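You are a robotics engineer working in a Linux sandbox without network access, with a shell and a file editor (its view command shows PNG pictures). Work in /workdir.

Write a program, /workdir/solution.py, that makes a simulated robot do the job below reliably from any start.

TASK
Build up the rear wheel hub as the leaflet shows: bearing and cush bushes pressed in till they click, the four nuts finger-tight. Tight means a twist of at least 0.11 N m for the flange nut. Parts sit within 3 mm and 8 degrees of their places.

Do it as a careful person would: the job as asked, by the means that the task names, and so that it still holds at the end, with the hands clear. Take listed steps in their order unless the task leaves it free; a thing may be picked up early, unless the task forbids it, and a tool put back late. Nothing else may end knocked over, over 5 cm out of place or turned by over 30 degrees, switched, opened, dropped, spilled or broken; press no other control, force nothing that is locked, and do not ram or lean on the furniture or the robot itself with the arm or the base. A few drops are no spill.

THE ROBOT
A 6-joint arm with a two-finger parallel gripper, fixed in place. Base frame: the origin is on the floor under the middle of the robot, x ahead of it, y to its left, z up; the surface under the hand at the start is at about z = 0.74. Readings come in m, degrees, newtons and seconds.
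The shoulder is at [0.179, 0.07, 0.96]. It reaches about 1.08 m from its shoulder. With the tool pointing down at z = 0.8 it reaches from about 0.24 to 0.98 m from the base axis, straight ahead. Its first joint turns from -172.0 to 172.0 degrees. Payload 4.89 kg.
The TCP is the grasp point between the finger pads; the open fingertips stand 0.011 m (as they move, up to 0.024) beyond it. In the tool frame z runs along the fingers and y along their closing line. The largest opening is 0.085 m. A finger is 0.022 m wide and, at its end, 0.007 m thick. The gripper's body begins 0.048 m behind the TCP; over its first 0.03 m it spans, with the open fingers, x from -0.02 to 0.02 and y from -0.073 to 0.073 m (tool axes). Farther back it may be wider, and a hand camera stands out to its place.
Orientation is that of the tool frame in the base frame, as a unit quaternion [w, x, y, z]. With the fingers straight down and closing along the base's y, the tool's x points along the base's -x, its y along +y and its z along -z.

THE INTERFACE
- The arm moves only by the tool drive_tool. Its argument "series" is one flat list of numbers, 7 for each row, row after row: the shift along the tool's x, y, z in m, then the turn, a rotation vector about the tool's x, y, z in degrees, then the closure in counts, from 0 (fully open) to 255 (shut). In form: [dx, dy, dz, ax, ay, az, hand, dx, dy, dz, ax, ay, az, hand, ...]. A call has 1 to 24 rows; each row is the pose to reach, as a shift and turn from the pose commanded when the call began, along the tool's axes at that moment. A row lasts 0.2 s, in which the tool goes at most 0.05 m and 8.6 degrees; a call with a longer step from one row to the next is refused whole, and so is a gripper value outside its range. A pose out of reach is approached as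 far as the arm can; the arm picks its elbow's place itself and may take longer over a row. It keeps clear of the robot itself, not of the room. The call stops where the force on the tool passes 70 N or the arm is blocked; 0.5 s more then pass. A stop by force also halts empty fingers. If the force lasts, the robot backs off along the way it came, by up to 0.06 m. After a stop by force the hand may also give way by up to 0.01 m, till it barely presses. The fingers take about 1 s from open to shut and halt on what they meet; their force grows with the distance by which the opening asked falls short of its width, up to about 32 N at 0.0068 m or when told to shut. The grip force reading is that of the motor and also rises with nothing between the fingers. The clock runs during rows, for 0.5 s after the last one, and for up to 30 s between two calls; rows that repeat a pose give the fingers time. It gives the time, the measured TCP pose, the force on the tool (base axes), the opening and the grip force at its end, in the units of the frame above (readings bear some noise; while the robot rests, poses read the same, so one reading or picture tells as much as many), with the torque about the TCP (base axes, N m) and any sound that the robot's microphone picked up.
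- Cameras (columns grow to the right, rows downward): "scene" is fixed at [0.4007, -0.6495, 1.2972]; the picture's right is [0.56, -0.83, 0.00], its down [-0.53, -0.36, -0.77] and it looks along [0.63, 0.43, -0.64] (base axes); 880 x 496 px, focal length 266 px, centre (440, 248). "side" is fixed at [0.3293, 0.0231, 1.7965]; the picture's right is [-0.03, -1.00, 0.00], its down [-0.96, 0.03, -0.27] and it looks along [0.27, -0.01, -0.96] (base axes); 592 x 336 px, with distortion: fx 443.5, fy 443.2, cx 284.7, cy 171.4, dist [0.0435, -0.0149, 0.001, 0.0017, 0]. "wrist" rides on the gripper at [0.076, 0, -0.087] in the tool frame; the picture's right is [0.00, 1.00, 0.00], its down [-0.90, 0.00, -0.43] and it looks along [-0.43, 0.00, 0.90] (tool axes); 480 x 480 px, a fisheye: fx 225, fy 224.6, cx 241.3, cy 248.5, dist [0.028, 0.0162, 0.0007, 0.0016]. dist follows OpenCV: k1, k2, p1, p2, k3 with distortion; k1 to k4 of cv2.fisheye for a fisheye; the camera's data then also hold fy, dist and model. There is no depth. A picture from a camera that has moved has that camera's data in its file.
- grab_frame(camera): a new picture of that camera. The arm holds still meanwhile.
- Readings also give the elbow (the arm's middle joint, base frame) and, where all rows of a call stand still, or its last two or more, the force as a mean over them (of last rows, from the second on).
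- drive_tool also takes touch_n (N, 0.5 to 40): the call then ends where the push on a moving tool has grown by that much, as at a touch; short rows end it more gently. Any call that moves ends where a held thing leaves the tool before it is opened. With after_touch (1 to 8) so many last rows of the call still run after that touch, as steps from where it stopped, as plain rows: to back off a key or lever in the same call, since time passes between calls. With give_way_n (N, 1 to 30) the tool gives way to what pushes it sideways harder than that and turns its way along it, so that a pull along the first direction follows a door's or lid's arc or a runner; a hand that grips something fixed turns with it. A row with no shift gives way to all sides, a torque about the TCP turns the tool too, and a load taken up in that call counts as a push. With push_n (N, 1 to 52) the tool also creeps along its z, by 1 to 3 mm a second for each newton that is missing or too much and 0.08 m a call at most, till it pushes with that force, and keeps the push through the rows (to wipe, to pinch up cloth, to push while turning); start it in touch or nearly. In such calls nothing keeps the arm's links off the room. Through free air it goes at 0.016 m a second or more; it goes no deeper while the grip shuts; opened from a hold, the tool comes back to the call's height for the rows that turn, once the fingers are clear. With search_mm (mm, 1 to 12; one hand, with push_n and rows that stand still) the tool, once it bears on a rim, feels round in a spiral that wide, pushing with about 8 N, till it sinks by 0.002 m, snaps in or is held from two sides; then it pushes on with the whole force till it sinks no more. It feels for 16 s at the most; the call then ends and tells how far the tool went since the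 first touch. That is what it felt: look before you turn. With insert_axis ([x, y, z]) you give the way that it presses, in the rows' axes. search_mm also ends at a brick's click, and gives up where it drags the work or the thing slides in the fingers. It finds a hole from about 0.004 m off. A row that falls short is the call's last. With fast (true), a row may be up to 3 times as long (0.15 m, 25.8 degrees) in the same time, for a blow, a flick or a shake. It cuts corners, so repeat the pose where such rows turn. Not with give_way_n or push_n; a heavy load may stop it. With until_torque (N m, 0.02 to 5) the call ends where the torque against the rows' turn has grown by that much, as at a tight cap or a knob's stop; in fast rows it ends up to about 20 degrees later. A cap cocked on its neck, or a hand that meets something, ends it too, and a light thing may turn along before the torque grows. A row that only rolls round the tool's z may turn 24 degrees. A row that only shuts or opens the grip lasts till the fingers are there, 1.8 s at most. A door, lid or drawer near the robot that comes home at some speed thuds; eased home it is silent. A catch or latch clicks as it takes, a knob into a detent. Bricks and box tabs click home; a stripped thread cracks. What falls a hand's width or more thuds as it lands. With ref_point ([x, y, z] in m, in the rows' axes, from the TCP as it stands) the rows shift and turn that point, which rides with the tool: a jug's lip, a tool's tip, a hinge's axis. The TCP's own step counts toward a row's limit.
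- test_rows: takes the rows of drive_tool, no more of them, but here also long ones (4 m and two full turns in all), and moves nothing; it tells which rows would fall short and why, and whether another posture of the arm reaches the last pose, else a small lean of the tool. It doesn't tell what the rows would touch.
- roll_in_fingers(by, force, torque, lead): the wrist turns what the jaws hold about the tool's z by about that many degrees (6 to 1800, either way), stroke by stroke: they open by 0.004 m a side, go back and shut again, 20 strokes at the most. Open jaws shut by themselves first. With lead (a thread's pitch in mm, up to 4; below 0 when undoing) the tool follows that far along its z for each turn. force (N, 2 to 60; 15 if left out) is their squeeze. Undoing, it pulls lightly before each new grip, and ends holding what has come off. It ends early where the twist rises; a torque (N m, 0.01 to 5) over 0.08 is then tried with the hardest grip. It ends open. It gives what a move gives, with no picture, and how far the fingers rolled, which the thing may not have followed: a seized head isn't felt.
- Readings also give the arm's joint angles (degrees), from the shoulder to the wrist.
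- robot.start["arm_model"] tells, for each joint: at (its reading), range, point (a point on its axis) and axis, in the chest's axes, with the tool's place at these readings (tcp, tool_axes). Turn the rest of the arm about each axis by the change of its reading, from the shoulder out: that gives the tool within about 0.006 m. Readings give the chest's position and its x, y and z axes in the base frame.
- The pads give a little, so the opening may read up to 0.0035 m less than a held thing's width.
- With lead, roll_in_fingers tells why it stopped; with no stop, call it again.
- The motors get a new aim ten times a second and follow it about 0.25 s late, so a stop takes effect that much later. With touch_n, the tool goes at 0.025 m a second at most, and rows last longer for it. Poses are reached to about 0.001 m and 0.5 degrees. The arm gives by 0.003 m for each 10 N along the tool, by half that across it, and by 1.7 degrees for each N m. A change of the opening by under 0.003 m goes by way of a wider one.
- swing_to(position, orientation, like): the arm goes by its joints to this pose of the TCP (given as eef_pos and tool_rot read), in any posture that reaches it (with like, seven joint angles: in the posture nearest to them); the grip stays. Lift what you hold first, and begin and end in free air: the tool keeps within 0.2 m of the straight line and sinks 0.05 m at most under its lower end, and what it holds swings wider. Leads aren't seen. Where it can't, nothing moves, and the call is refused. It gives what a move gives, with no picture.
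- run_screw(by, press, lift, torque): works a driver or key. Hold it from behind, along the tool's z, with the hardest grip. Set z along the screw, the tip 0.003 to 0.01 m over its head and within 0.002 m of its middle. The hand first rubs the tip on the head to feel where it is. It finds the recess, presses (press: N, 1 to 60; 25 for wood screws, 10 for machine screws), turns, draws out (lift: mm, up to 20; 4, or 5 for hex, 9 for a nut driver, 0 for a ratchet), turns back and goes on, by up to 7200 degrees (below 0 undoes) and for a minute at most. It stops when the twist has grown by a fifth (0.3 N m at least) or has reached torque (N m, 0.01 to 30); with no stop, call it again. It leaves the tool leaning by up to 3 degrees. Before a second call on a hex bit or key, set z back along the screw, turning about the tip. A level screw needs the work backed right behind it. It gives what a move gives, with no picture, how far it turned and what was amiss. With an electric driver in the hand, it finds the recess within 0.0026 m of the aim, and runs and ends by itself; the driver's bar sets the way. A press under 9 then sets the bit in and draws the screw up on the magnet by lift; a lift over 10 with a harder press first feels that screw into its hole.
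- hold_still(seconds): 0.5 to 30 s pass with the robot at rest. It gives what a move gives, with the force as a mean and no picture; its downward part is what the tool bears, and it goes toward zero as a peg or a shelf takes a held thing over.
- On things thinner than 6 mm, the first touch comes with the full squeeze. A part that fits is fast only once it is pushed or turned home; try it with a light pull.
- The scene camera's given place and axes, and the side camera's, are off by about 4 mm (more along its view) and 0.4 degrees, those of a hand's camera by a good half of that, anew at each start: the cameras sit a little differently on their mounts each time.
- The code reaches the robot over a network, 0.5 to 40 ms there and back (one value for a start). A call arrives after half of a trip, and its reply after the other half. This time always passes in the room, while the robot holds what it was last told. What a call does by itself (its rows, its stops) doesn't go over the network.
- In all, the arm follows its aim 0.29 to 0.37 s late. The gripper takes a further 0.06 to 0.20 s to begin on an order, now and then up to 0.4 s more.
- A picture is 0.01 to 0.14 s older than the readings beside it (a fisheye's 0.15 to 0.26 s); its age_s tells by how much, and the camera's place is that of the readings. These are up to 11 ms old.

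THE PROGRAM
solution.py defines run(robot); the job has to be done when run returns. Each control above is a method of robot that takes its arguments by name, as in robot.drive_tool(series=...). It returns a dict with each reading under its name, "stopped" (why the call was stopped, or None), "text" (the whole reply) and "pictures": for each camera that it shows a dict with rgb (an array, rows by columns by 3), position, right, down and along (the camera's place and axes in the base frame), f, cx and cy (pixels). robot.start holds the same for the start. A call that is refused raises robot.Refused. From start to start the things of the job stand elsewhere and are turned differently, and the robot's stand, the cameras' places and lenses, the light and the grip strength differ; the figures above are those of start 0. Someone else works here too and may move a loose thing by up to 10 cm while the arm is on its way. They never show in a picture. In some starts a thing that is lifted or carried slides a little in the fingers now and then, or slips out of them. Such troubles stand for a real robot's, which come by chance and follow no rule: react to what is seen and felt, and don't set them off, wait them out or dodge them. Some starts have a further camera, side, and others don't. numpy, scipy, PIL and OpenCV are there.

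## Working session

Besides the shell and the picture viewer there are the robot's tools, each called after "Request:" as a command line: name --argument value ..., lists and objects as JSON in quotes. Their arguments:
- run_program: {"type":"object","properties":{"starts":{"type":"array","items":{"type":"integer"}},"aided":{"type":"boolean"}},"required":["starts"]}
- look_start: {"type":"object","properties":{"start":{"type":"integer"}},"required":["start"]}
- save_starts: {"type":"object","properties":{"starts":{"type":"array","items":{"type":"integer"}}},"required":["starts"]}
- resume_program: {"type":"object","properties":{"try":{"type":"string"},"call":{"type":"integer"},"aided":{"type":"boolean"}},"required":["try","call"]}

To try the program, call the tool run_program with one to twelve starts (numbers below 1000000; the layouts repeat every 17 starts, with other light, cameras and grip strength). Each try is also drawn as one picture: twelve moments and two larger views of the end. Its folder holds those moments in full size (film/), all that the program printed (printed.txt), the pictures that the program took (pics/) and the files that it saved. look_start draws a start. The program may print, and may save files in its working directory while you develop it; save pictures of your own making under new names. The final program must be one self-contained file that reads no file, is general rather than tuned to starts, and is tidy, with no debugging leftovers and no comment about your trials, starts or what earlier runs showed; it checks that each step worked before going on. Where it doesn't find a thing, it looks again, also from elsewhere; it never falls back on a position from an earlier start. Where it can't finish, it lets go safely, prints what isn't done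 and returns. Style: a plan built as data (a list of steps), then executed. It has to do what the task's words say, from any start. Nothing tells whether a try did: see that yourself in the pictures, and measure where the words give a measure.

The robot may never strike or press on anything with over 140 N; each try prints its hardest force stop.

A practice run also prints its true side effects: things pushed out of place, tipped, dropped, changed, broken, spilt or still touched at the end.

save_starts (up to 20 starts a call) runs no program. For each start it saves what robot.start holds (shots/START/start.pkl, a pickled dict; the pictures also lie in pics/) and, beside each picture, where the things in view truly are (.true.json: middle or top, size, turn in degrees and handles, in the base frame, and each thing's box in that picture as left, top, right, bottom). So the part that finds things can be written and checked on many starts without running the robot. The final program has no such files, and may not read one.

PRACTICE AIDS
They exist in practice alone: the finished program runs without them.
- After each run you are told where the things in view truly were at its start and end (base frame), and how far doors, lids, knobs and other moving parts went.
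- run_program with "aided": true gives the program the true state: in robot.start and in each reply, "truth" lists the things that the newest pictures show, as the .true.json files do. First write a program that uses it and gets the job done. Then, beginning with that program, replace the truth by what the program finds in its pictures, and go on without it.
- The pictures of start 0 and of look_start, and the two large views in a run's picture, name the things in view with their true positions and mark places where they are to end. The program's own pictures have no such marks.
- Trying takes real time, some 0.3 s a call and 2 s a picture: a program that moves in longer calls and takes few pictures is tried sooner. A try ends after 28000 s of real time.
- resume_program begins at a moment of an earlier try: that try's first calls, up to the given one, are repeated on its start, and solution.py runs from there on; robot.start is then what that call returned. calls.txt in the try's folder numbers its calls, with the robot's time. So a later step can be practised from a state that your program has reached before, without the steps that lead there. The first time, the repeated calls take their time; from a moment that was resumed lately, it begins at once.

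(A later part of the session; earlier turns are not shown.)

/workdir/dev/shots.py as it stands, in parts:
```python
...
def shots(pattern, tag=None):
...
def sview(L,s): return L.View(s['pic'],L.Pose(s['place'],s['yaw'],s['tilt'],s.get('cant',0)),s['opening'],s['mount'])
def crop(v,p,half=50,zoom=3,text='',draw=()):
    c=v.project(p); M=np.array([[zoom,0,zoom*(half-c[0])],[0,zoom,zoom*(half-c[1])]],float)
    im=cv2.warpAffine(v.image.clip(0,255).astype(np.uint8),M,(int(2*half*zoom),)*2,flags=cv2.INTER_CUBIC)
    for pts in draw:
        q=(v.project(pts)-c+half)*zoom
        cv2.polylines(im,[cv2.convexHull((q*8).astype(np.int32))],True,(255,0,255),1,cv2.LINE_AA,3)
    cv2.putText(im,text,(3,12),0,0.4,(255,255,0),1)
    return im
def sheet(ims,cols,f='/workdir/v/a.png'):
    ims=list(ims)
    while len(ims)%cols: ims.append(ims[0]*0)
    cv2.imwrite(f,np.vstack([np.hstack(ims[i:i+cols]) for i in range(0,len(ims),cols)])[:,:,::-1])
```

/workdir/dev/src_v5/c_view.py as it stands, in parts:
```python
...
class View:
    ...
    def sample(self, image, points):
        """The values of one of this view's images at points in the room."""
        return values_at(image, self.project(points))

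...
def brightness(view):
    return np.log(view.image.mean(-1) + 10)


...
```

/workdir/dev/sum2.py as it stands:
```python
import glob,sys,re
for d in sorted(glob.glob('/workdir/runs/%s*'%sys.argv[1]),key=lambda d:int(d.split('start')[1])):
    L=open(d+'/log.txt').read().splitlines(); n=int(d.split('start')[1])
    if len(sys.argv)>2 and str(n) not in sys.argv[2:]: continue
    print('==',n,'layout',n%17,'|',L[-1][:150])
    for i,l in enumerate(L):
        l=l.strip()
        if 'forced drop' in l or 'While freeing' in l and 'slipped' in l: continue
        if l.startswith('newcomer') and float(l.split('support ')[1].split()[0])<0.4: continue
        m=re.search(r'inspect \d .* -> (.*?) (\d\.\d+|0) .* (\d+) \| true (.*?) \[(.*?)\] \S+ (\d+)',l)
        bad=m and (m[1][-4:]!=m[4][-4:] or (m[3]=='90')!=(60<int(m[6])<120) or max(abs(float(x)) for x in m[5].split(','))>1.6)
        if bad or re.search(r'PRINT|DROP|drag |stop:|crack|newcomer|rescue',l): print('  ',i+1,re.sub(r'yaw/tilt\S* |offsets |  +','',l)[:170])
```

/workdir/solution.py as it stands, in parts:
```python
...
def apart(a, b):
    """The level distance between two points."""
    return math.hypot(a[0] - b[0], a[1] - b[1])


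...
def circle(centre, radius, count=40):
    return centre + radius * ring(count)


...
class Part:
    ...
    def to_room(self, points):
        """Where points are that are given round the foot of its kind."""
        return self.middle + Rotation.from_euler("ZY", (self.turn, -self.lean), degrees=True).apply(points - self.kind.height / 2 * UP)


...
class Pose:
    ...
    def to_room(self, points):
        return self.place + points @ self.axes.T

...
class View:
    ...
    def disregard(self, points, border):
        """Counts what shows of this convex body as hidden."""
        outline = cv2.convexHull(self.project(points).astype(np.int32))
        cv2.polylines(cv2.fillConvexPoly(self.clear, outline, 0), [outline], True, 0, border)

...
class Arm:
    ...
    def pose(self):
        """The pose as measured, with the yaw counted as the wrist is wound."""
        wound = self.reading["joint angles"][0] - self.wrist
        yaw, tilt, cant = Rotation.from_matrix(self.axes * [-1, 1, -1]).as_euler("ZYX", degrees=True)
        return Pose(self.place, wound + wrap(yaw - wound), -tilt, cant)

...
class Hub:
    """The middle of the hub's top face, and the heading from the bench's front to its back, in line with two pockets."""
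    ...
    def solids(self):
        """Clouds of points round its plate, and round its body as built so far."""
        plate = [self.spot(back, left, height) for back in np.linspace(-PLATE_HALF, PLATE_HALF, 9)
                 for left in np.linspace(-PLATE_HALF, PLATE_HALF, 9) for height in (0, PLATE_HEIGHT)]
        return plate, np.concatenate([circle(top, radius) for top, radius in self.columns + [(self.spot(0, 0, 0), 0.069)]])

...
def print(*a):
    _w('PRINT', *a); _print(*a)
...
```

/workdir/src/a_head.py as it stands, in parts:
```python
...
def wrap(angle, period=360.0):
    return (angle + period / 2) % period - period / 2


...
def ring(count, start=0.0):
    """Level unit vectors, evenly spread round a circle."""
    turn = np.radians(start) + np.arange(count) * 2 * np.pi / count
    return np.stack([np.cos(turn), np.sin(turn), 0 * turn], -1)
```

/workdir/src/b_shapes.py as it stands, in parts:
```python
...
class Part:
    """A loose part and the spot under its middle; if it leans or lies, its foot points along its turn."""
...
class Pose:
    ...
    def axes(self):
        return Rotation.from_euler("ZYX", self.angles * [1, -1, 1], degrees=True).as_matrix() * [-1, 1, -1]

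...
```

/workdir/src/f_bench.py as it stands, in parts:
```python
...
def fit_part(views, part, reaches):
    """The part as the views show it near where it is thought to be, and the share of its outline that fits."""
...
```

```bash
cd /workdir; sed -n 284,312p runs/047_start19/log.txt | grep -v " view " | cut -c1-200; echo; sed -n 152,162p runs/047_start22/log.txt | cut -c1-200; sed -n 196,200p runs/047_start22/log.txt | cut -c1-200; echo; sed -n 116,123p runs/047_start29/log.txt | cut -c1-200
```

```text
       newcomer axle collar [-41.4, -124.9] 9.3 lean 89 support 1.96 | true axle collar [0.4, 0.3, -0.7] 90
       newcomer axle collar [-326.5, 187.2] 23.9 lean 63 support 0.0
 1897 #936 inspect 2 axle collar -> axle collar 1.0 yaw/tilt 24 0 0 at [ 0.7688 -0.1449] turn 25.77 90 | true axle collar [0.8, 0.1] 114.0 90
 1908 #941 took axle collar opening 0.02 foot [-1.2, 0.0, 25.4] -48.0 off [-0.5, -0.6, 0.2] yaw/tilt 25.77 42
 1933 #951 inspect 2 axle collar -> axle collar 1.0 yaw/tilt -62 0 0 at [ 0.6181 -0.02  ] turn 0.0 0
 1940 #956 bore -0.0001 true [0.2, -0.0, 0.1] tilt 180
 1940 #956 took axle collar opening 0.0199 foot [-0.7, 0.0, 25.6] 0.0 off [-0.3, 0.5, 0.5] yaw/tilt -61.86 0
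 1944 #959 slide 0.0026 true [0.8, -0.3, -0.0] tilt 180
PRINT axle collar: the axle collar has slid in the fingers
 1944 #959 trouble clicks 5 [('tube', [0.81, -0.02, 0.793], 180), ('llar', [0.81, -0.019, 0.872], 180)]
 1966 #969 inspect 2 axle collar -> axle collar 1.0 yaw/tilt 2 0 0 at [ 0.6201 -0.0207] turn 0.0 0 | true axle collar [0.1, 0.3] 58.0 180
 1972 #974 bore 0.0022 true [-2.1, 0.3, 0.1] tilt 180
 1972 #974 took axle collar opening 0.02 foot [3.0, 0.0, 26.1] 0.0 off [0.7, -0.6, 1.0] yaw/tilt 2.09 0
 1976 #977 slide 0.0003 true [-1.7, -0.3, -0.4] tilt 179
 1976 #977 inhand opening 0.0194 true-thought [-1.6, -0.3, -10.4] turn -0.0 tilt 179
 1979 #979 lowered axle collar reached 20.8 off [-0.6, -0.3] F [-0.7, 0.7, 0.6]
 1980 #980 lowered axle collar reached 20.9 off [-0.5, -0.2] F [-0.8, 0.2, -0.6]
 1982 #981 lowered axle collar reached 20.1 off [-1.1, 0.1] F [-0.9, 0.1, 0.5]
 1983 #983 slide 0.0002 true [-2.6, -0.6, -0.0] tilt 180
 1983 #983 inhand opening 0.0194 true-thought [-2.6, -0.5, -10.0] turn -0.0 tilt 180
 1986 #985 lowered axle collar reached 21.32 off [0.0, -0.2] F [-2.8, -0.1, 1.5]
 1988 #986 lowered axle collar reached 21.3 off [0.0, -0.1] F [-0.5, 0.2, 0.2]
 1989 #987 lowered axle collar reached 21.4 off [0.2, -0.0] F [-0.8, -0.8, -0.3]
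 1990 #989 slide -0.0024 true [-2.0, 0.4, -0.1] tilt 180
PRINT axle collar: the axle collar has slid in the fingers
 1990 #989 trouble clicks 5 [('tube', [0.81, -0.02, 0.793], 180), ('llar', [0.813, -0.02, 0.872], 180)]
 2011 #999 inspect 2 axle collar -> axle collar 1.0 yaw/tilt 2 0 0 at [ 0.6207 -0.0203] turn 0.0 0
 2017 #1004 bore 0.0018 true [-2.1, -0.1, 0.1] tilt 180
 2017 #1004 took axle collar opening 0.0194 foot [1.2, -0.0, 25.2] 0.0 off [-0.5, 0.3, 0.1] yaw/tilt 2.13 0

       newcomer flange nut [-31.8, -29.6] 108.6 lean 83 support 1.68 | true flange nut [0.4, 0.5, -1.4] 0
       newcomer flange nut [-300.3, 158.6] 30.6 lean 55 support 0.0
 1124 #563 top 2 N excess 0.0 clicks 5
 1132 #567 top 2 N excess 0.1 clicks 5
       centre [-0.1  0.3  0.3]
       spun 0.2 [0.0, 0.0, 0.0] [-0.01, 0.02, -0.04] 0.0127
       centre [-0.1  0.2  0.3]
       twist 14.8 [-0.3, 1.0, -0.1] -0.02 0.0129 
       twist 14.9 [-0.6, 1.1, -0.6] -0.02 0.0129 
       twist 15.1 [0.3, 0.0, 0.6] -0.03 0.0129 
       twist 15.1 [-0.6, 0.1, -0.6] -0.04 0.0129 
       twist 14.9 [-0.6, 0.1, 0.5] 0.01 0.013 
       twist 15.1 [-0.2, 0.3, 0.2] -0.01 0.013 
       twist 14.8 [-0.9, -0.6, 1.3] -0.02 0.013 
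       twist 15.3 [0.5, -0.3, -1.4] -0.03 0.013 
PRINT Stopped at flange nut 2: it does not get tight. Not done: flange nut 2, flange nut 3, flange nut 4, bushes home under the nuts, axle collar, bushes home at the end.

       newcomer sprocket [1.0, 2.8] 120.8 lean 5 support 2.29 | true bright drive sprocket [-0.7, 0.8, 3.7] 0
       newcomer sprocket [-47.5, 1.3] 82.3 lean 6 support 0
  969 #480 top 2 N excess 16.1 clicks 5
  977 #483 rescue yaw/tilt/cant [-43.   4.   2.] opening 0.065 short [1.1, 1.2, 0.9]
      heard pop at 978.8
PRINT sprocket: the fallen sprocket could not be lifted
  979 #484 trouble clicks 4 [('tube', [0.81, 0.03, 0.793], 180), ('rier', [0.811, 0.031, 0.836], 5), ('cket', [0.846, 0.075, 0.835], 34), ('bush', [0.773, 0.03, 0.818], 180)]
       sprocket 0.21
```

```bash
cd /workdir; python3 dev/sum2.py 047 23 26 | grep -v "stop: stopped in row" | cut -c1-165
```

```text
== 23 layout 6 |  4167 #2018 end clicks 5 [('bush', [0.426, -0.525, 0.818], 180)]
   15 PRINT bearing: the bearing has slid in the fingers
   25 230 #132 inspect 2 cush bush -> cush bush 0.0337 16 0 0 at [ 0.2425 -0.4267] turn 0.0 0 | true cush bush [49.5, -53.7] 113.0 0
   26 PRINT cush bush 1: the cush bush is not where it was seen
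   34 DROP cush bush [36.5, -1.9] height 134.5
   40 newcomer cush bush [39.3, 7.2] 92.1 lean 89 support 2.47 | true cush bush [3.0, 1.6, -3.0] 46
   42 384 #192 rescue [-5.0.0.] opening 0.04 short [-0.7, -0.4, 0.6]
   68 DROP cush bush [-37.7, -1.4] height 136.0
   74 newcomer cush bush [101.3, 168.2] 12.8 lean 88 support 2.2 | true cush bush [-1.2, 0.3, 1.8] 90
   106 DROP sprocket carrier [49.0, -111.7] height 191.1
   112 newcomer sprocket carrier [66.2, -158.5] 21.4 lean 3 support 1.91 | true sprocket carrier [-0.4, 1.7, 0.4] 0
   125 DROP sprocket [-13.5, 87.4] height 188.0
   131 newcomer sprocket [-38.1, 131.6] 39.3 lean 21 support 1.52 | true bright drive sprocket [-1.6, -2.7, 3.3] 22
   133 1001 #495 rescue [-70.12. -18.] opening 0.065 short [0.0, -0.5, 0.1]
   140 DROP sprocket [0.7, -103.4] height 193.0
   142 PRINT sprocket: the arm was stopped: stopped in row 17: the held thing left the tool; the commanded pose is now the measured one
   147 newcomer sprocket [-86.1, -123.9] 18.9 lean 9 support 2.34 | true bright drive sprocket [2.6, 0.9, 3.8] 10
   149 1164 #555 rescue [-137.-9.-0.] opening 0.065 short [-1.0, 1.0, 0.1]
   167 DROP flange nut [30.1, 28.0] height 191.1
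   173 newcomer flange nut [-51.2, -1.4] 106.9 lean 43 support 2.95 | true flange nut [0.0, -0.3, 2.9] 168
   175 1414 #665 rescue [-36.0.0.] opening 0.035 short [0.4, -0.3, 0.6]
   178 1484 #689 inspect 2 flange nut -> flange nut 0.9 -133 0 0 at [ 0.3095 -0.6822] turn 268.17 90 | true flange nut [-0.5, 0.8] 93.0 180
   183 PRINT flange nut 1: the fingers missed the flange nut
   187 1618 #748 inspect 2 flange nut -> flange nut 0.82 76 0 0 at [ 0.3089 -0.6773] turn 0.0 0 | true flange nut [-0.1, 0.7] 162.0 97
   194 PRINT flange nut 1: it has come off its stud
   198 newcomer flange nut [59.4, 32.9] 112.4 lean 55 support 1.58 | true flange nut [-0.6, -0.4, 0.3] 97
   200 1720 #793 rescue [-18.0.0.] opening 0.032 short [-0.5, 0.3, 0.9]
   203 1793 #818 inspect 2 flange nut -> flange nut 0.81 -46 0 0 at [ 0.3133 -0.6807] turn 0.0 0 | true flange nut [0.3, 0.3] -63.0 97
   221 PRINT flange nut 1: it does not go in
   223 1848 #853 inspect 2 flange nut -> flange nut 0.81 -53 0 0 at [ 0.3089 -0.6787] turn 0.0 0 | true flange nut [-0.1, 0.3] -62.0 97
   241 PRINT flange nut 1: it does not go in
   243 1904 #888 inspect 2 flange nut -> flange nut 0.85 -54 0 0 at [ 0.3116 -0.6806] turn 0.0 0 | true flange nut [0.6, 0.4] -62.0 97
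   261 PRINT flange nut 1: it does not go in
   263 1961 #923 inspect 2 flange nut -> flange nut 0.84 -53 0 0 at [ 0.3111 -0.6785] turn 0.0 0 | true flange nut [0.1, 0.5] -62.0 97
   281 PRINT flange nut 1: it does not go in
   283 2018 #958 inspect 2 flange nut -> flange nut 0.85 -54 0 0 at [ 0.3102 -0.6806] turn 0.0 0 | true flange nut [0.2, 0.4] -63.0 97
   301 PRINT flange nut 1: it does not go in
   303 2074 #993 inspect 2 flange nut -> flange nut 0.82 -53 0 0 at [ 0.3089 -0.6814] turn 0.0 0 | true flange nut [-0.1, -0.4] -62.0 97
   312 PRINT flange nut 1: it has come off its stud
   316 newcomer flange nut [30.0, 32.1] 121.9 lean 66 support 1.13 | true flange nut [0.1, 0.8, 0.8] 90
   319 2186 #1046 rescue [-3.0.0.] opening 0.034 short [0.0, 0.3, -0.3]
   325 DROP flange nut [-8.5, -192.0] height 190.2
   327 PRINT flange nut 1: the arm was stopped: stopped in row 22: the held thing left the tool; the commanded pose is now the measured one
   332 newcomer flange nut [156.8, -252.5] 8.7 lean 43 support 1.24 | true flange nut [-0.1, 0.1, 2.7] 180
   401 2648 #1265 inspect 2 flange nut -> flange nut 0.87 -69 0 0 at [ 0.384-0.8411] turn 144.17 90 | true flange nut [0.0, -0.1] 135.0 180
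   403 2684 #1280 inspect 2 flange nut -> flange nut 0.85 -38 0 0 at [ 0.3182 -0.4147] turn 8.89 90 | true flange nut [-0.8, 0.3] -48.0 180
   406 PRINT flange nut 3: the fingers missed the flange nut
   411 DROP None [-185.8, 3.9] height 27.0
   413 PRINT flange nut 3: the fingers missed the flange nut
   452 DROP flange nut [34.3, 10.1] height 189.3
   458 newcomer flange nut [53.3, 100.8] 7.1 lean 79 support 1.0 | true flange nut [-0.9, -0.2, -0.9] 103
   460 3085 #1464 inspect 2 flange nut -> flange nut 0.8 -133 0 0 at [ 0.5608 -0.5189] turn 0.0 0 | true flange nut [-1.2, -0.9] 16.0 103
   463 PRINT flange nut 4: the flange nut has slipped out of the fingers
   467 newcomer flange nut [84.3, 102.5] 7.9 lean 77 support 1.44 | true flange nut [-0.8, -0.9, -0.1] 103
   469 3207 #1513 inspect 2 flange nut -> flange nut 0.68 -135 0 0 at [ 0.5849 -0.5387] turn 0.0 0 | true flange nut [-0.1, -0.7] 169.0 103
   476 PRINT flange nut 4: it has come off its stud
   480 newcomer flange nut [16.4, -46.8] 113.2 lean 64 support 1.23 | true flange nut [-0.5, -1.2, 1.1] 97
   482 3302 #1556 rescue [-144.0.0.] opening 0.034 short [-1.0, 0.1, 1.1]
   485 3371 #1580 inspect 2 flange nut -> flange nut 0.73 -137 0 0 at [ 0.3161 -0.4157] turn 0.0 0 | true flange nut [-0.9, -0.7] 130.0 97
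   503 PRINT flange nut 4: it does not go in
   505 3428 #1615 inspect 2 flange nut -> flange nut 0.76 -49 0 0 at [ 0.3159 -0.4149] turn 0.0 0 | true flange nut [-0.1, 0.1] -145.0 97
   523 PRINT flange nut 4: it does not go in
   525 3483 #1650 inspect 2 flange nut -> flange nut 0.71 -49 0 0 at [ 0.3151 -0.4165] turn 0.0 0 | true flange nut [0.1, -0.5] -146.0 97
   543 PRINT flange nut 4: it does not go in
   545 3539 #1685 inspect 2 flange nut -> flange nut 0.71 -48 0 0 at [ 0.3146 -0.4166] turn 0.0 0 | true flange nut [-0.4, 0.4] -147.0 97
   563 PRINT flange nut 4: it does not go in
   565 3594 #1720 inspect 2 flange nut -> flange nut 0.76 -49 0 0 at [ 0.316-0.4146] turn 0.0 0 | true flange nut [-0.0, 0.4] -147.0 97
   583 PRINT flange nut 4: it does not go in
   585 3650 #1755 inspect 2 flange nut -> flange nut 0.75 -49 0 0 at [ 0.3159 -0.4158] turn 0.0 0 | true flange nut [0.9, 0.2] -146.0 97
   603 PRINT flange nut 4: it does not go in
   605 3705 #1790 inspect 2 flange nut -> flange nut 0.76 -49 0 0 at [ 0.3142 -0.4149] turn 0.0 0 | true flange nut [0.2, 0.1] -146.0 97
   623 PRINT flange nut 4: it does not go in
   626 DROP flange nut [-192.0, -0.9] height 51.6
   628 PRINT While freeing the hand: the arm was stopped: stopped in row 12: the held thing left the tool; the commanded pose is now the measured one
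   632 newcomer flange nut [-203.3, -68.0] 8.3 lean 63 support 1.19 | true flange nut [-0.5, 0.4, 0.3] 103
   636 3852 #1864 inspect 2 flange nut -> flange nut 0.83 -97 0 0 at [ 0.3154 -0.4148] turn 127.93 90 | true flange nut [-0.6, 0.2] 91.0 180
== 26 layout 9 |  3064 #1346 end clicks 5 [('bush', [0.697, -0.07, 0.818], 180)]
   8 DROP distance tube [0.3, -0.2] height 143.6
   14 newcomer distance tube [-9.8, -10.9] 90.3 lean 86 support 2.9 | true distance tube [-3.5, -3.6, -1.8] 55
   16 193 #96 rescue [23.0.0.] opening 0.036 short [-0.4, -0.3, 0.3]
   40 DROP cush bush [-18.2, -171.0] height 190.7
   46 newcomer cush bush [-11.3, -130.0] 11.5 lean 3 support 2.37 | true cush bush [0.9, 0.3, -0.6] 180
   87 DROP sprocket carrier [-0.5, 0.6] height 153.4
   93 newcomer sprocket carrier [-0.1, 0.2] 89.6 lean 3 support 3.02 | true sprocket carrier [0.1, 0.5, -3.5] 0
   102 DROP sprocket [-0.4, 47.6] height 147.1
   108 newcomer sprocket [-1.6, 13.2] 119.5 lean 3 support 2.08 | true bright drive sprocket [0.7, -0.5, 2.5] 0
   110 898 #437 rescue [-5.0.3.] opening 0.065 short [-1.0, -0.6, -0.0]
   111 PRINT sprocket: the fallen sprocket could not be lifted
   115 newcomer sprocket [1.5, 69.2] 79.6 lean 56 support 1.55 | true bright drive sprocket [-2.2, -5.5, 15.6] 60
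   117 968 #466 rescue [-90.56.-3.] opening 0.065 short [-0.6, 1.1, 1.6]
   118 PRINT sprocket: the fallen sprocket could not be lifted
   122 newcomer sprocket [20.1, 67.2] 73.4 lean 42 support 1.33 | true bright drive sprocket [-0.7, -7.5, 10.3] 57
   124 1036 #495 rescue [-90.40. -14.] opening 0.065 short [1.4, 4.2, 5.0]
   125 PRINT sprocket: the fallen sprocket could not be lifted
   129 newcomer sprocket [35.0, 70.6] 68.4 lean 40 support 1.08 | true bright drive sprocket [-4.7, -6.1, 8.4] 52
   131 1112 #524 rescue [-15.1. -40.] opening 0.065 short [0.8, 0.4, -1.0]
   132 PRINT sprocket: the fallen sprocket could not be lifted
   136 newcomer sprocket [66.9, 137.8] 19.0 lean 8 support 1.31 | true bright drive sprocket [-1.9, -1.9, 5.0] 9
   138 1195 #554 rescue [50. -4. -7.] opening 0.065 short [-0.2, 0.2, -0.6]
   139 DROP None [29.7, 170.1] height 46.4
   141 PRINT sprocket: the fallen sprocket could not be lifted
   145 newcomer sprocket [65.9, 128.9] 19.7 lean 8 support 1.32 | true bright drive sprocket [-0.8, -0.8, 4.7] 9
   147 1274 #585 rescue [-85.8.0.] opening 0.065 short [-1.1, -0.1, 0.6]
   148 PRINT sprocket: the fallen sprocket could not be lifted
   152 newcomer sprocket [83.9, 125.5] 21.0 lean 8 support 1.46 | true bright drive sprocket [-1.8, -1.2, 5.9] 9
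   154 1354 #615 rescue [49. -6. -5.] opening 0.065 short [0.3, 0.1, 1.1]
   155 PRINT sprocket: the fallen sprocket could not be lifted
   159 newcomer sprocket [75.0, 128.0] 19.1 lean 8 support 1.37 | true bright drive sprocket [-2.8, -1.7, 4.1] 9
   161 1431 #645 rescue [-10.3.-7.] opening 0.065 short [-0.0, 0.9, -0.5]
   162 PRINT sprocket: the fallen sprocket could not be lifted
   166 newcomer sprocket [76.7, 133.8] 18.8 lean 7 support 1.35 | true bright drive sprocket [-2.0, -1.9, 4.8] 9
   168 1514 #675 rescue [110.-7.1.] opening 0.065 short [-0.6, 0.2, -0.8]
   170 DROP sprocket [21.6, -69.4] height 191.9
   172 PRINT sprocket: the arm was stopped: stopped in row 19: the held thing left the tool; the commanded pose is now the measured one
   177 newcomer sprocket [57.0, -154.3] 7.5 lean 4 support 1.32 | true bright drive sprocket [-0.7, 2.0, 4.4] 0
   187 PRINT flange nut 1: the hand cannot get at the flange nut
   192 PRINT flange nut 1: the hand cannot get at the flange nut
   223 PRINT flange nut 2: the hand cannot get at the flange nut
   228 1996 #868 drag Pose(place=array([ 0.808 , -0.0653,0.777 ]), yaw=-124.58109184250138, tilt=9.400607950331846e-16, cant=14.999999999999998) [0.0.07 0.] [ 0.0003
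   230 2014 #875 inspect 2 flange nut -> distance tube 0.0808 -4 0 0 at [0.8104 0.0037] turn 0.0 0 | true flange nut [3.4, 66.7] 111.0 0
   231 PRINT flange nut 2: the flange nut is not where it was seen
   242 DROP flange nut [-24.2, -69.5] height 189.4
   248 newcomer flange nut [-6.1, -140.0] 6.2 lean 90 support 0.87 | true flange nut [0.2, 0.3, 0.2] 0
   310 DROP flange nut [30.6, -29.8] height 189.2
   316 newcomer flange nut [33.4, -13.3] 108.8 lean 87 support 1.34 | true flange nut [-0.3, -0.1, -1.2] 0
   318 2580 #1133 rescue [-82.0.0.] opening 0.033 short [0.6, 1.2, -0.2]
   319 PRINT flange nut 4: the fallen flange nut could not be lifted
   323 newcomer flange nut [33.6, -13.5] 107.9 lean 76 support 1.41 | true flange nut [-1.2, 0.8, -2.1] 0
   325 2657 #1163 rescue [98.0.0.] opening 0.035 short [0.2, 0.0, 0.2]
   326 PRINT flange nut 4: the fallen flange nut could not be lifted
   330 newcomer flange nut [33.5, -13.5] 108.4 lean 59 support 1.39 | true flange nut [-0.2, 0.8, -1.7] 0
   332 2736 #1193 rescue [-127.0.0.] opening 0.034 short [0.6, 1.1, 0.8]
   334 DROP flange nut [-0.1, -192.1] height 86.6
   336 PRINT flange nut 4: the arm was stopped: stopped in row 21: the held thing left the tool; the commanded pose is now the measured one
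   341 newcomer flange nut [-0.4, -194.2] 6.5 lean 85 support 1.44 | true flange nut [-0.2, 1.1, 0.5] 0
```

```bash
cd /workdir; sed -n 178,192p runs/047_start26/log.txt | cut -c1-200; cat > dev/insp.py <<'EOF'
import sys; sys.path[:0]=['/workdir/dev','/workdir']
from shots import *
import solution as L, os
NAMES={'distance tube':L.TUBE,'wheel bearing':L.BEARING,'cush bush':L.BUSH,'flange nut':L.NUT,'axle collar':L.COLLAR}
K={k.name:k for k in L.SMALL_KINDS}
def build(pats):
    out=[]
    for pat in pats:
      for d in sorted(glob.glob('/workdir/runs/'+pat)):
        S=shots(d.split('/')[-1])
        for i,s in enumerate(S):
            if s['tag']!='inspect' or s['kind'] not in K: continue
            V=S[i-s['n']:i]
            T=min([t for v in V for t in v['truth'] if t['name'] in NAMES],key=lambda t:L.apart(t['centre'],s['foot']),default=None)
            if T is None or L.apart(T['centre'],s['foot'])>0.012: continue
            for v in V: v['truth']=None
            out.append(dict(V=V,T=T,kind=s['kind'],foot=s['foot'],lean=s['lean'],pturn=s['pturn'],run=s['run'],clock=s['clock']))
    return out
def load():
    return pickle.load(open('/workdir/dev/insp.pkl','rb'))
def views(c):
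    hub=L.Hub(c['V'][0]['top'],c['V'][0]['turn']); hub.columns=c['V'][0]['columns']
    vs=[sview(L,s) for s in c['V']]
    for v in vs:
        for solid in hub.solids(): v.disregard(solid,3)
    return hub,vs
if __name__=='__main__':
    C=build(sys.argv[1:]); pickle.dump(C,open('/workdir/dev/insp.pkl','wb'))
    from collections import Counter
    print(Counter((c['T']['name'],round(c['T']['tilt']/90)*90) for c in C))
EOF
python3 dev/insp.py '046*' '047*'; cd dev; python3 - <<'EOF'
from insp import *
C=load(); ims=[]
for lo,hi,n in ((0,5,4),(80,110,8),(170,181,6)):
    S=[c for c in C if c['T']['name']=='flange nut' and lo<=c['T']['tilt']<=hi]
    for c in S[::max(1,len(S)//n)][:n]:
        hub,vs=views(c)
        for v in (vs*2)[:2]: ims.append(crop(v,np.array(c['T']['centre']),24,3,'%d %d'%(c['T']['tilt'],c['T']['yaw'])))
S=[s for s in shots('047_start19') if s['tag'] in('bore','slide') and s['kind']=='axle collar'][:6]+[s for s in shots('047_start2[01]') if s['tag'] in('bore','slide') and s['kind']=='axle collar'][:6]
for s in S:
    v=sview(L,s); top=v.pose.to_room(s['middle'])+0.01*L.UP
    ims.append(crop(v,top,24,3,'%s %.1f'%(s['tag'],s['value']*1000),[L.circle(top,0.0067)]))
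sheet(ims,8)
EOF
```

```text
       newcomer sprocket [-323.8, 226.6] 62.7 lean 38 support 0.0
 1602 #707 inspect 1 sprocket -> sprocket 0.96 yaw/tilt 57 -1 0 at [ 0.7185 -0.2252] turn 57.01 0 | true bright drive sprocket [0.5, 0.8] 147.0 0
 1609 #712 bore -0.0002 true [0.4, 0.7, -0.0] tilt 0
 1609 #712 took sprocket opening 0.0522 foot [-0.1, -46.7, 18.4] 0.0 off [0.2, -0.1, -0.0] yaw/tilt 57.01 0
 1615 #715 slide 0.0004 true [0.6, -0.3, -0.3] tilt 0
 1615 #715 inhand opening 0.0522 true-thought [0.6, -0.3, -0.3] turn 0.0022 tilt 0
 1618 #717 lowered sprocket reached 21.18 off [-0.2, -0.2] F [0.5, -1.5, -5.0]
 1628 #723 top 4 N excess 0.1 clicks 5
 1636 #727 top 4 N excess 0.0 clicks 5
PRINT flange nut 1: the hand cannot get at the flange nut
 1649 #735 trouble clicks 5 [('bush', [0.697, -0.07, 0.818], 180)]
       sprocket 0.25
 1682 #752 survey hub [ 0.6602 -0.0697  0.828 ] 0.0064  nut ring ring  nut  nut  nut llar
 1710 #756 inspect 2 axle collar -> axle collar 1.0 yaw/tilt 9 0 0 at [ 0.808  -0.1548] turn 0.0 0 | true axle collar [-0.0, 0.2] -175.0 0
PRINT flange nut 1: the hand cannot get at the flange nut
Counter({('flange nut', 0): 75, ('cush bush', 0): 63, ('axle collar', 0): 36, ('flange nut', 90): 34, ('distance tube', 0): 18, ('wheel bearing', 0): 17, ('flange nut', 180): 13, ('cush bush', 90): 11, ('cush bush', 180): 7, ('axle collar', 180): 6, ('axle collar', 90): 5, ('distance tube', 90): 4, ('distance tube', 180): 2, ('wheel bearing', 90): 1})
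```

View /workdir/v/a.png

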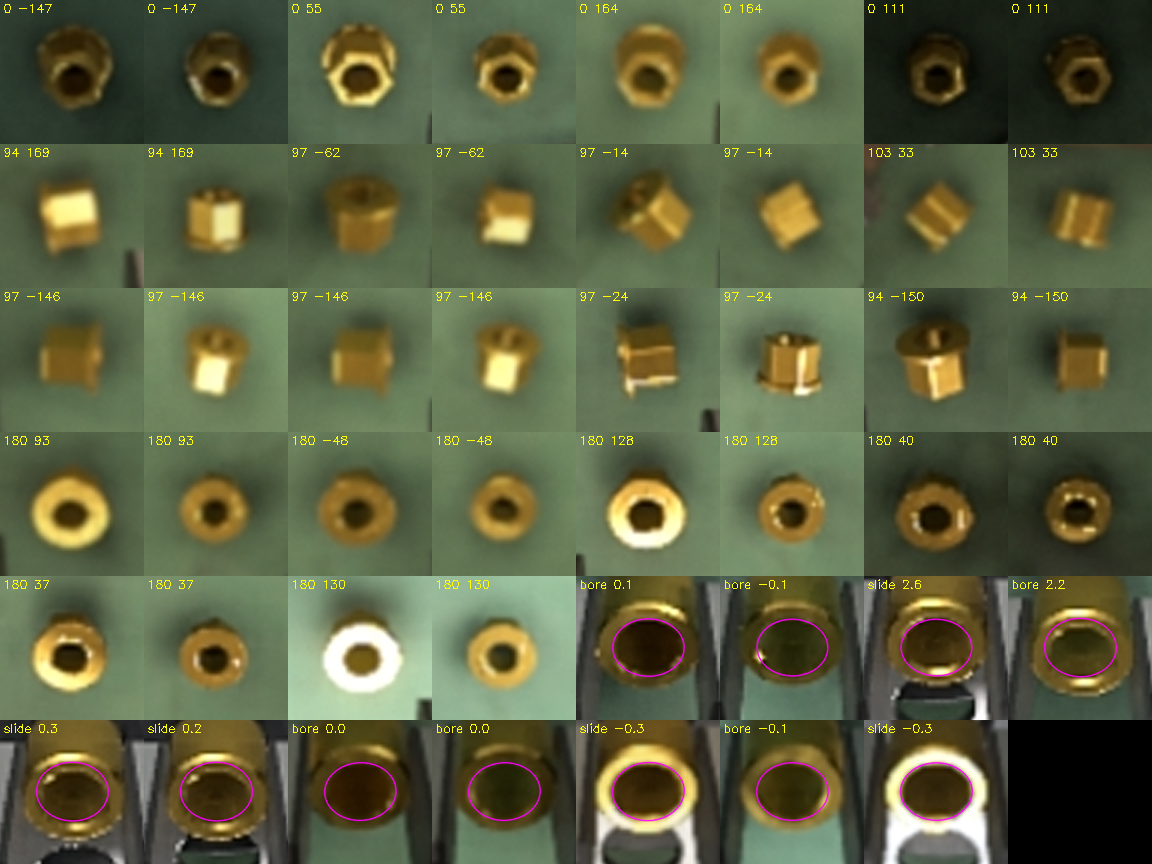

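```bash
cd /workdir/dev; cat > t27.py <<'EOF'
from insp import *
from multiprocessing import Pool
from dataclasses import replace
L.LOG=lambda *a:None
C=[c for c in load() if c['T']['name'] in('flange nut','axle collar')]
def bore(vs,p):
    top=p.spot+p.height*L.UP
    return min(np.median(v.sample(L.brightness(v),top+(p.kind.bore+0.0012)*L.ring(24))-v.sample(L.brightness(v),top+(p.kind.bore-0.0012)*L.ring(24))) for v in vs)
def f(c):
    hub,vs=views(c); r=(8,3,2); sp=c['foot']; o={}
    for n,k,lean in (('nU',L.NUT,0),('nD',L.NUT,180),('cU',L.COLLAR,0)):
        p,s=L.fit_part(vs,L.Part(k,sp,0,lean),r); o[n]=(s,bore(vs,p))
    for n,k in (('nL',L.NUT),('cL',L.COLLAR)):
        p,s=max((L.fit_part(vs,L.Part(k,sp,t,90),r) for t in range(0,360 if k is L.NUT else 180,45)),key=lambda x:x[1]); o[n]=(s,L.wrap(p.turn-c['T']['yaw']))
    return c['T']['name'][-3:],round(c['T']['tilt']/90)*90,len(vs),o
if __name__=='__main__':
    with Pool(2) as P: R=P.map(f,C)
    pickle.dump(R,open('/tmp/r.pkl','wb'))
    for key in sorted({r[:2] for r in R}):
        S=[r for r in R if r[:2]==key]; print(key,len(S),'single view',sum(r[2]==1 for r in S))
        for n in ('nU','nD','cU','nL','cL'):
            a=np.array([r[3][n] for r in S]); print('   ',n,np.percentile(a[:,0],(0,10,50,90,100)).round(2),np.percentile(a[:,1],(0,10,50,90,100)).round(2))
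EOF
time python3 t27.py; cat > t28.py <<'EOF'
from insp import *
N={**NAMES}; D=[]
for s in shots('04[67]*')+shots('03[0-6]*'):
    if s['tag'] not in('bore','slide') or s['kind'] not in K or not s['truth']: continue
    k=K[s['kind']]; v=sview(L,s); mid=v.pose.to_room(s['middle'])
    T=min([t for t in s['truth'] if N.get(t['name']) is k],key=lambda t:math.dist(t['centre'],mid),default=None)
    if T is None or math.dist(T['centre'],mid)>0.009 or 8<T['tilt']<172: continue
    across=v.pose.axes[:,0]; offs=np.arange(-0.007,0.007,0.0001); tops=(mid+k.height/2*L.UP+offs[:,None]*across)[:,None]
    o,i=(v.sample(L.brightness(v),tops+(k.bore+m)*L.ring(40)) for m in (0.0007,-0.0007))
    D.append((k.name,s['run'],(np.array(T['centre'])-mid)@across,o-i))
pickle.dump(D,open('/tmp/d.pkl','wb')); print(len(D))
EOF
python3 t28.py
```

```text
('lar', 0) 36 single view 0
    nU [0.39 0.42 0.48 0.53 0.55] [0.07 0.1  0.21 0.35 0.46]
    nD [0.34 0.37 0.43 0.52 0.59] [0.02 0.04 0.09 0.21 0.4 ]
    cU [0.94 0.96 1.   1.   1.  ] [0.16 0.35 0.51 0.71 1.06]
    nL [0.23 0.26 0.35 0.39 0.43] [-168.17 -153.55  -10.39  123.45  167.02]
    cL [0.55 0.56 0.61 0.65 0.68] [-179.4  -165.98  -15.59  169.37  178.6 ]
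('lar', 90) 5 single view 0
    nU [0.23 0.28 0.43 0.45 0.47] [-0.12 -0.08 -0.02  0.    0.01]
    nD [0.31 0.32 0.37 0.46 0.5 ] [-0.17 -0.12 -0.03 -0.02 -0.01]
    cU [0.43 0.46 0.64 0.69 0.72] [-0.13 -0.12 -0.04 -0.02 -0.02]
    nL [0.28 0.32 0.49 0.52 0.53] [-126.99 -115.78  -92.74   16.05   84.78]
    cL [0.99 0.99 0.99 1.   1.  ] [-90.8  -90.66 -89.27  18.68  89.96]
('lar', 180) 6 single view 0
    nU [0.5  0.51 0.52 0.53 0.53] [0.26 0.26 0.3  0.33 0.36]
    nD [0.41 0.43 0.45 0.48 0.5 ] [0.16 0.16 0.19 0.25 0.29]
    cU [0.97 0.98 0.99 1.   1.  ] [0.35 0.38 0.47 0.52 0.55]
    nL [0.39 0.41 0.46 0.48 0.48] [-142.71 -128.47  -40.52  -19.92  -17.19]
    cL [0.59 0.59 0.62 0.62 0.63] [-59.26 -49.23 -28.04  68.57  73.83]
('nut', 0) 75 single view 0
    nU [0.93 0.98 1.   1.   1.  ] [0.54 0.82 1.12 1.33 1.56]
    nD [0.51 0.62 0.68 0.77 0.9 ] [0.27 0.38 0.57 0.76 1.  ]
    cU [0.16 0.37 0.42 0.48 0.61] [-0.04  0.    0.02  0.05  0.17]
    nL [0.55 0.58 0.63 0.68 0.8 ] [-160.03 -135.92   -1.44  155.15  177.22]
    cL [0.26 0.31 0.34 0.4  0.52] [-179.1  -147.28   24.57  149.87  174.67]
('nut', 90) 34 single view 0
    nU [0.45 0.51 0.72 0.82 0.85] [-0.58 -0.56 -0.21 -0.04  0.02]
    nD [0.45 0.57 0.66 0.77 0.83] [-0.56 -0.52 -0.17 -0.02  0.04]
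    cU [0.14 0.19 0.26 0.35 0.42] [-0.21 -0.17 -0.02  0.01  0.03]
    nL [0.65 0.69 0.84 0.93 1.  ] [-178.12  -93.28  -79.03   89.75   92.77]
    cL [0.21 0.27 0.34 0.4  0.53] [-171.34 -163.99    2.16  168.49  176.84]
('nut', 180) 13 single view 0
    nU [0.53 0.59 0.62 0.69 0.73] [0.01 0.13 0.36 0.57 0.67]
    nD [0.87 0.91 0.95 0.99 1.  ] [0.54 0.74 1.07 1.31 1.32]
    cU [0.23 0.24 0.28 0.31 0.34] [-0.02 -0.    0.    0.02  0.04]
    nL [0.77 0.83 0.86 0.9  0.92] [-42.16 -23.77  42.36 150.89 175.17]
    cL [0.26 0.32 0.35 0.41 0.47] [-153.58  -90.78  -16.24   70.25   73.73]
429
real	2m19.896s
user	4m18.163s
sys	0m1.365s
```

```bash
cd /workdir/dev; cat > t29.py <<'EOF'
import pickle,numpy as np
D=pickle.load(open('/tmp/d.pkl','rb')); offs=np.arange(-0.007,0.007,0.0001)
F={'mean':lambda c:c.mean(1),'median':lambda c:np.median(c,1),'clip.3':lambda c:c.clip(-.3,.3).mean(1),'p25':lambda c:np.percentile(c,25,axis=1),'low60':lambda c:np.sort(c,1)[:,:24].mean(1),'low40':lambda c:np.sort(c,1)[:,:16].mean(1)}
for kind in sorted({d[0] for d in D}):
    S=[d for d in D if d[0]==kind]; print(kind,len(S))
    for n,f in F.items():
        R=np.array([(abs(offs[f(d[3]).argmax()]-d[2])*1000,f(d[3]).max()) for d in S]); bad=R[:,0]>1.4
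        top=R[bad,1].max() if bad.any() else -9
        print('   %-7s bad %2d  worst-bad-score %.2f  good above it %d/%d  median err %.2f'%(n,bad.sum(),top,(R[~bad,1]>top).sum(),(~bad).sum(),np.median(R[~bad,0])), np.sort(R[bad,1]).round(2)[-5:], np.percentile(R[~bad,1],(10,50)).round(2))
EOF
python3 t29.py; cat > t30.py <<'EOF'
from insp import *
from multiprocessing import Pool
from dataclasses import replace
L.LOG=lambda *a:None
C=[c for c in load() if c['T']['name']=='flange nut' and 60<c['T']['tilt']<120][::2]
V=[(90,0,((0.009, 0), (0.009, 0.002), (0.0078, 0.012))),(99,-0.0015,((0.009, 0), (0.009, 0.002), (0.0078, 0.012))),(99,-0.0017,((0.009, 0), (0.009, 0.0015), (0.007, 0.012))),(90,-0.001,((0.009, 0), (0.009, 0.001), (0.007, 0.012)))]
def f(c):
    hub,vs=views(c); o=[]
    for lean,dz,body in V:
        k=replace(L.NUT,body=body); L.LYING=lean
        R=[L.fit_part(vs,L.Part(k,c['foot']+dz*L.UP,t,lean),(8,3,2)) for t in range(0,360,45)]
        p,s=max(R,key=lambda x:x[1]); s2=max([x[1] for x in R if abs(L.wrap(x[0].turn-p.turn))>40],default=0)
        o+=[s,s2,L.wrap(p.turn-c['T']['yaw'])]
    return o
if __name__=='__main__':
    np.set_printoptions(linewidth=200,suppress=True)
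    with Pool(2) as P: R=np.array(P.map(f,C))
    R[:,2::3]=R[:,2::3].round(); print(R.round(2)); print(R.mean(0).round(2))
EOF
python3 t30.py
```

```text
axle collar 61
   mean    bad 26  worst-bad-score 0.36  good above it 23/35  median err 0.34 [0.34 0.34 0.34 0.34 0.36] [0.29 0.55]
   median  bad 11  worst-bad-score 0.32  good above it 27/50  median err 0.53 [0.25 0.27 0.28 0.28 0.32] [0.24 0.33]
   clip.3  bad 26  worst-bad-score 0.30  good above it 0/35  median err 0.54 [0.18 0.18 0.2  0.21 0.3 ] [0.16 0.25]
   p25     bad 18  worst-bad-score 0.16  good above it 21/43  median err 0.37 [0.1  0.1  0.11 0.14 0.16] [0.09 0.16]
   low60   bad 25  worst-bad-score 0.14  good above it 22/36  median err 0.38 [0.08 0.08 0.09 0.14 0.14] [0.06 0.34]
   low40   bad 24  worst-bad-score 0.10  good above it 20/37  median err 0.38 [0.02 0.02 0.03 0.08 0.1 ] [-0.01  0.2 ]
bearing 33
   mean    bad  1  worst-bad-score 0.50  good above it 30/32  median err 0.49 [0.5] [0.63 0.97]
   median  bad  0  worst-bad-score -9.00  good above it 33/33  median err 0.40 [] [0.54 1.03]
   clip.3  bad  3  worst-bad-score 0.30  good above it 0/30  median err 0.37 [0.27 0.3  0.3 ] [0.29 0.3 ]
   p25     bad  1  worst-bad-score 0.38  good above it 30/32  median err 0.42 [0.38] [0.43 0.86]
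   low60   bad  1  worst-bad-score 0.33  good above it 31/32  median err 0.38 [0.33] [0.43 0.84]
   low40   bad  1  worst-bad-score 0.27  good above it 31/32  median err 0.42 [0.27] [0.33 0.75]
cush bush 129
   mean    bad  1  worst-bad-score 0.31  good above it 125/128  median err 0.47 [0.31] [0.52 1.1 ]
   median  bad  2  worst-bad-score 1.29  good above it 43/127  median err 0.44 [1.18 1.29] [0.44 1.11]
   clip.3  bad 10  worst-bad-score 0.30  good above it 0/119  median err 0.47 [0.3 0.3 0.3 0.3 0.3] [0.23 0.3 ]
   p25     bad  2  worst-bad-score 1.01  good above it 51/127  median err 0.49 [0.01 1.01] [0.25 0.85]
   low60   bad  0  worst-bad-score -9.00  good above it 129/129  median err 0.44 [] [0.26 0.85]
   low40   bad  3  worst-bad-score -0.03  good above it 125/126  median err 0.49 [-0.15 -0.07 -0.03] [0.21 0.8 ]
distance tube 38
   mean    bad  5  worst-bad-score 0.67  good above it 22/33  median err 0.39 [0.44 0.47 0.48 0.64 0.67] [0.43 1.17]
   median  bad  6  worst-bad-score 1.52  good above it 8/32  median err 0.40 [0.35 0.42 0.57 0.57 1.52] [0.5  1.22]
   clip.3  bad  7  worst-bad-score 0.30  good above it 0/31  median err 0.51 [0.18 0.21 0.22 0.3  0.3 ] [0.2 0.3]
   p25     bad  7  worst-bad-score 0.30  good above it 27/31  median err 0.39 [0.1  0.12 0.13 0.14 0.3 ] [0.27 1.01]
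   low60   bad  3  worst-bad-score 0.23  good above it 28/35  median err 0.48 [0.12 0.12 0.23] [0.16 0.92]
   low40   bad  7  worst-bad-score 0.09  good above it 27/31  median err 0.48 [-0.02 -0.01 -0.01  0.07  0.09] [0.07 0.88]
flange nut 168
   mean    bad 10  worst-bad-score 1.27  good above it 21/158  median err 0.33 [0.88 1.08 1.18 1.21 1.27] [0.33 0.99]
   median  bad 13  worst-bad-score 1.33  good above it 20/155  median err 0.31 [0.7  1.14 1.26 1.32 1.33] [0.39 1.02]
   clip.3  bad 15  worst-bad-score 0.30  good above it 0/153  median err 0.70 [0.3 0.3 0.3 0.3 0.3] [0.22 0.3 ]
   p25     bad 15  worst-bad-score 1.23  good above it 13/153  median err 0.35 [0.82 0.91 1.01 1.11 1.23] [0.25 0.91]
   low60   bad 10  worst-bad-score 1.17  good above it 14/158  median err 0.34 [0.41 0.81 0.99 1.04 1.17] [0.2 0.9]
   low40   bad 13  worst-bad-score 1.10  good above it 15/155  median err 0.36 [0.29 0.68 0.89 0.94 1.1 ] [0.14 0.85]
[[   0.94    0.77   87.      1.      0.84   78.      1.      0.77   76.      1.      0.75   84.  ]
 [   0.87    0.73  -92.      0.98    0.79  -94.      1.      0.78  -93.      0.92    0.72  -93.  ]
 [   0.87    0.71  -93.      0.94    0.73  -96.      1.      0.73  -95.      0.85    0.69  -95.  ]
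 [   0.87    0.7   -92.      0.91    0.73  -94.      0.95    0.67  -94.      0.88    0.69  -94.  ]
 [   0.87    0.81  -92.      0.9     0.83  -90.      0.97    0.79  -90.      1.      0.77  -92.  ]
 [   0.98    0.77   90.      0.87    0.63   85.      0.88    0.64   86.      0.92    0.65   89.  ]
 [   1.      0.93   -2.      1.      0.78   -1.      1.      0.75   -0.      0.96    0.85   -3.  ]
 [   0.81    0.68  -93.      0.95    0.67  -91.      0.97    0.63  -92.      0.9     0.67  -91.  ]
 [   0.68    0.61  -92.      0.86    0.6   -91.      0.89    0.57  -91.      0.73    0.6  -100.  ]
 [   0.73    0.56  -93.      0.82    0.6   -92.      0.87    0.55  -92.      0.72    0.58 -102.  ]
 [   0.69    0.68  -91.      0.84    0.57  -91.      0.93    0.57  -93.      0.83    0.62 -100.  ]
 [   0.85    0.74   93.      0.97    0.73   81.      0.97    0.7    84.      0.93    0.62   93.  ]
 [   0.87    0.66  -81.      0.97    0.64  -90.      0.97    0.65  -89.      0.92    0.63  -82.  ]
 [   0.97    0.87   81.      0.98    0.67   75.      0.98    0.69   77.      1.      0.68   81.  ]
 [   0.81    0.68  -80.      0.92    0.73  -82.      0.98    0.66  -82.      0.93    0.7   -79.  ]
 [   0.71    0.68    0.      0.94    0.63    1.      0.94    0.6     1.      0.77    0.62    1.  ]
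 [   0.73    0.62   93.      0.81    0.59   81.      0.9     0.7    82.      0.78    0.62   91.  ]]
[  0.84   0.72 -26.88   0.92   0.69 -30.06   0.95   0.67 -29.71   0.88   0.67 -28.94]
```

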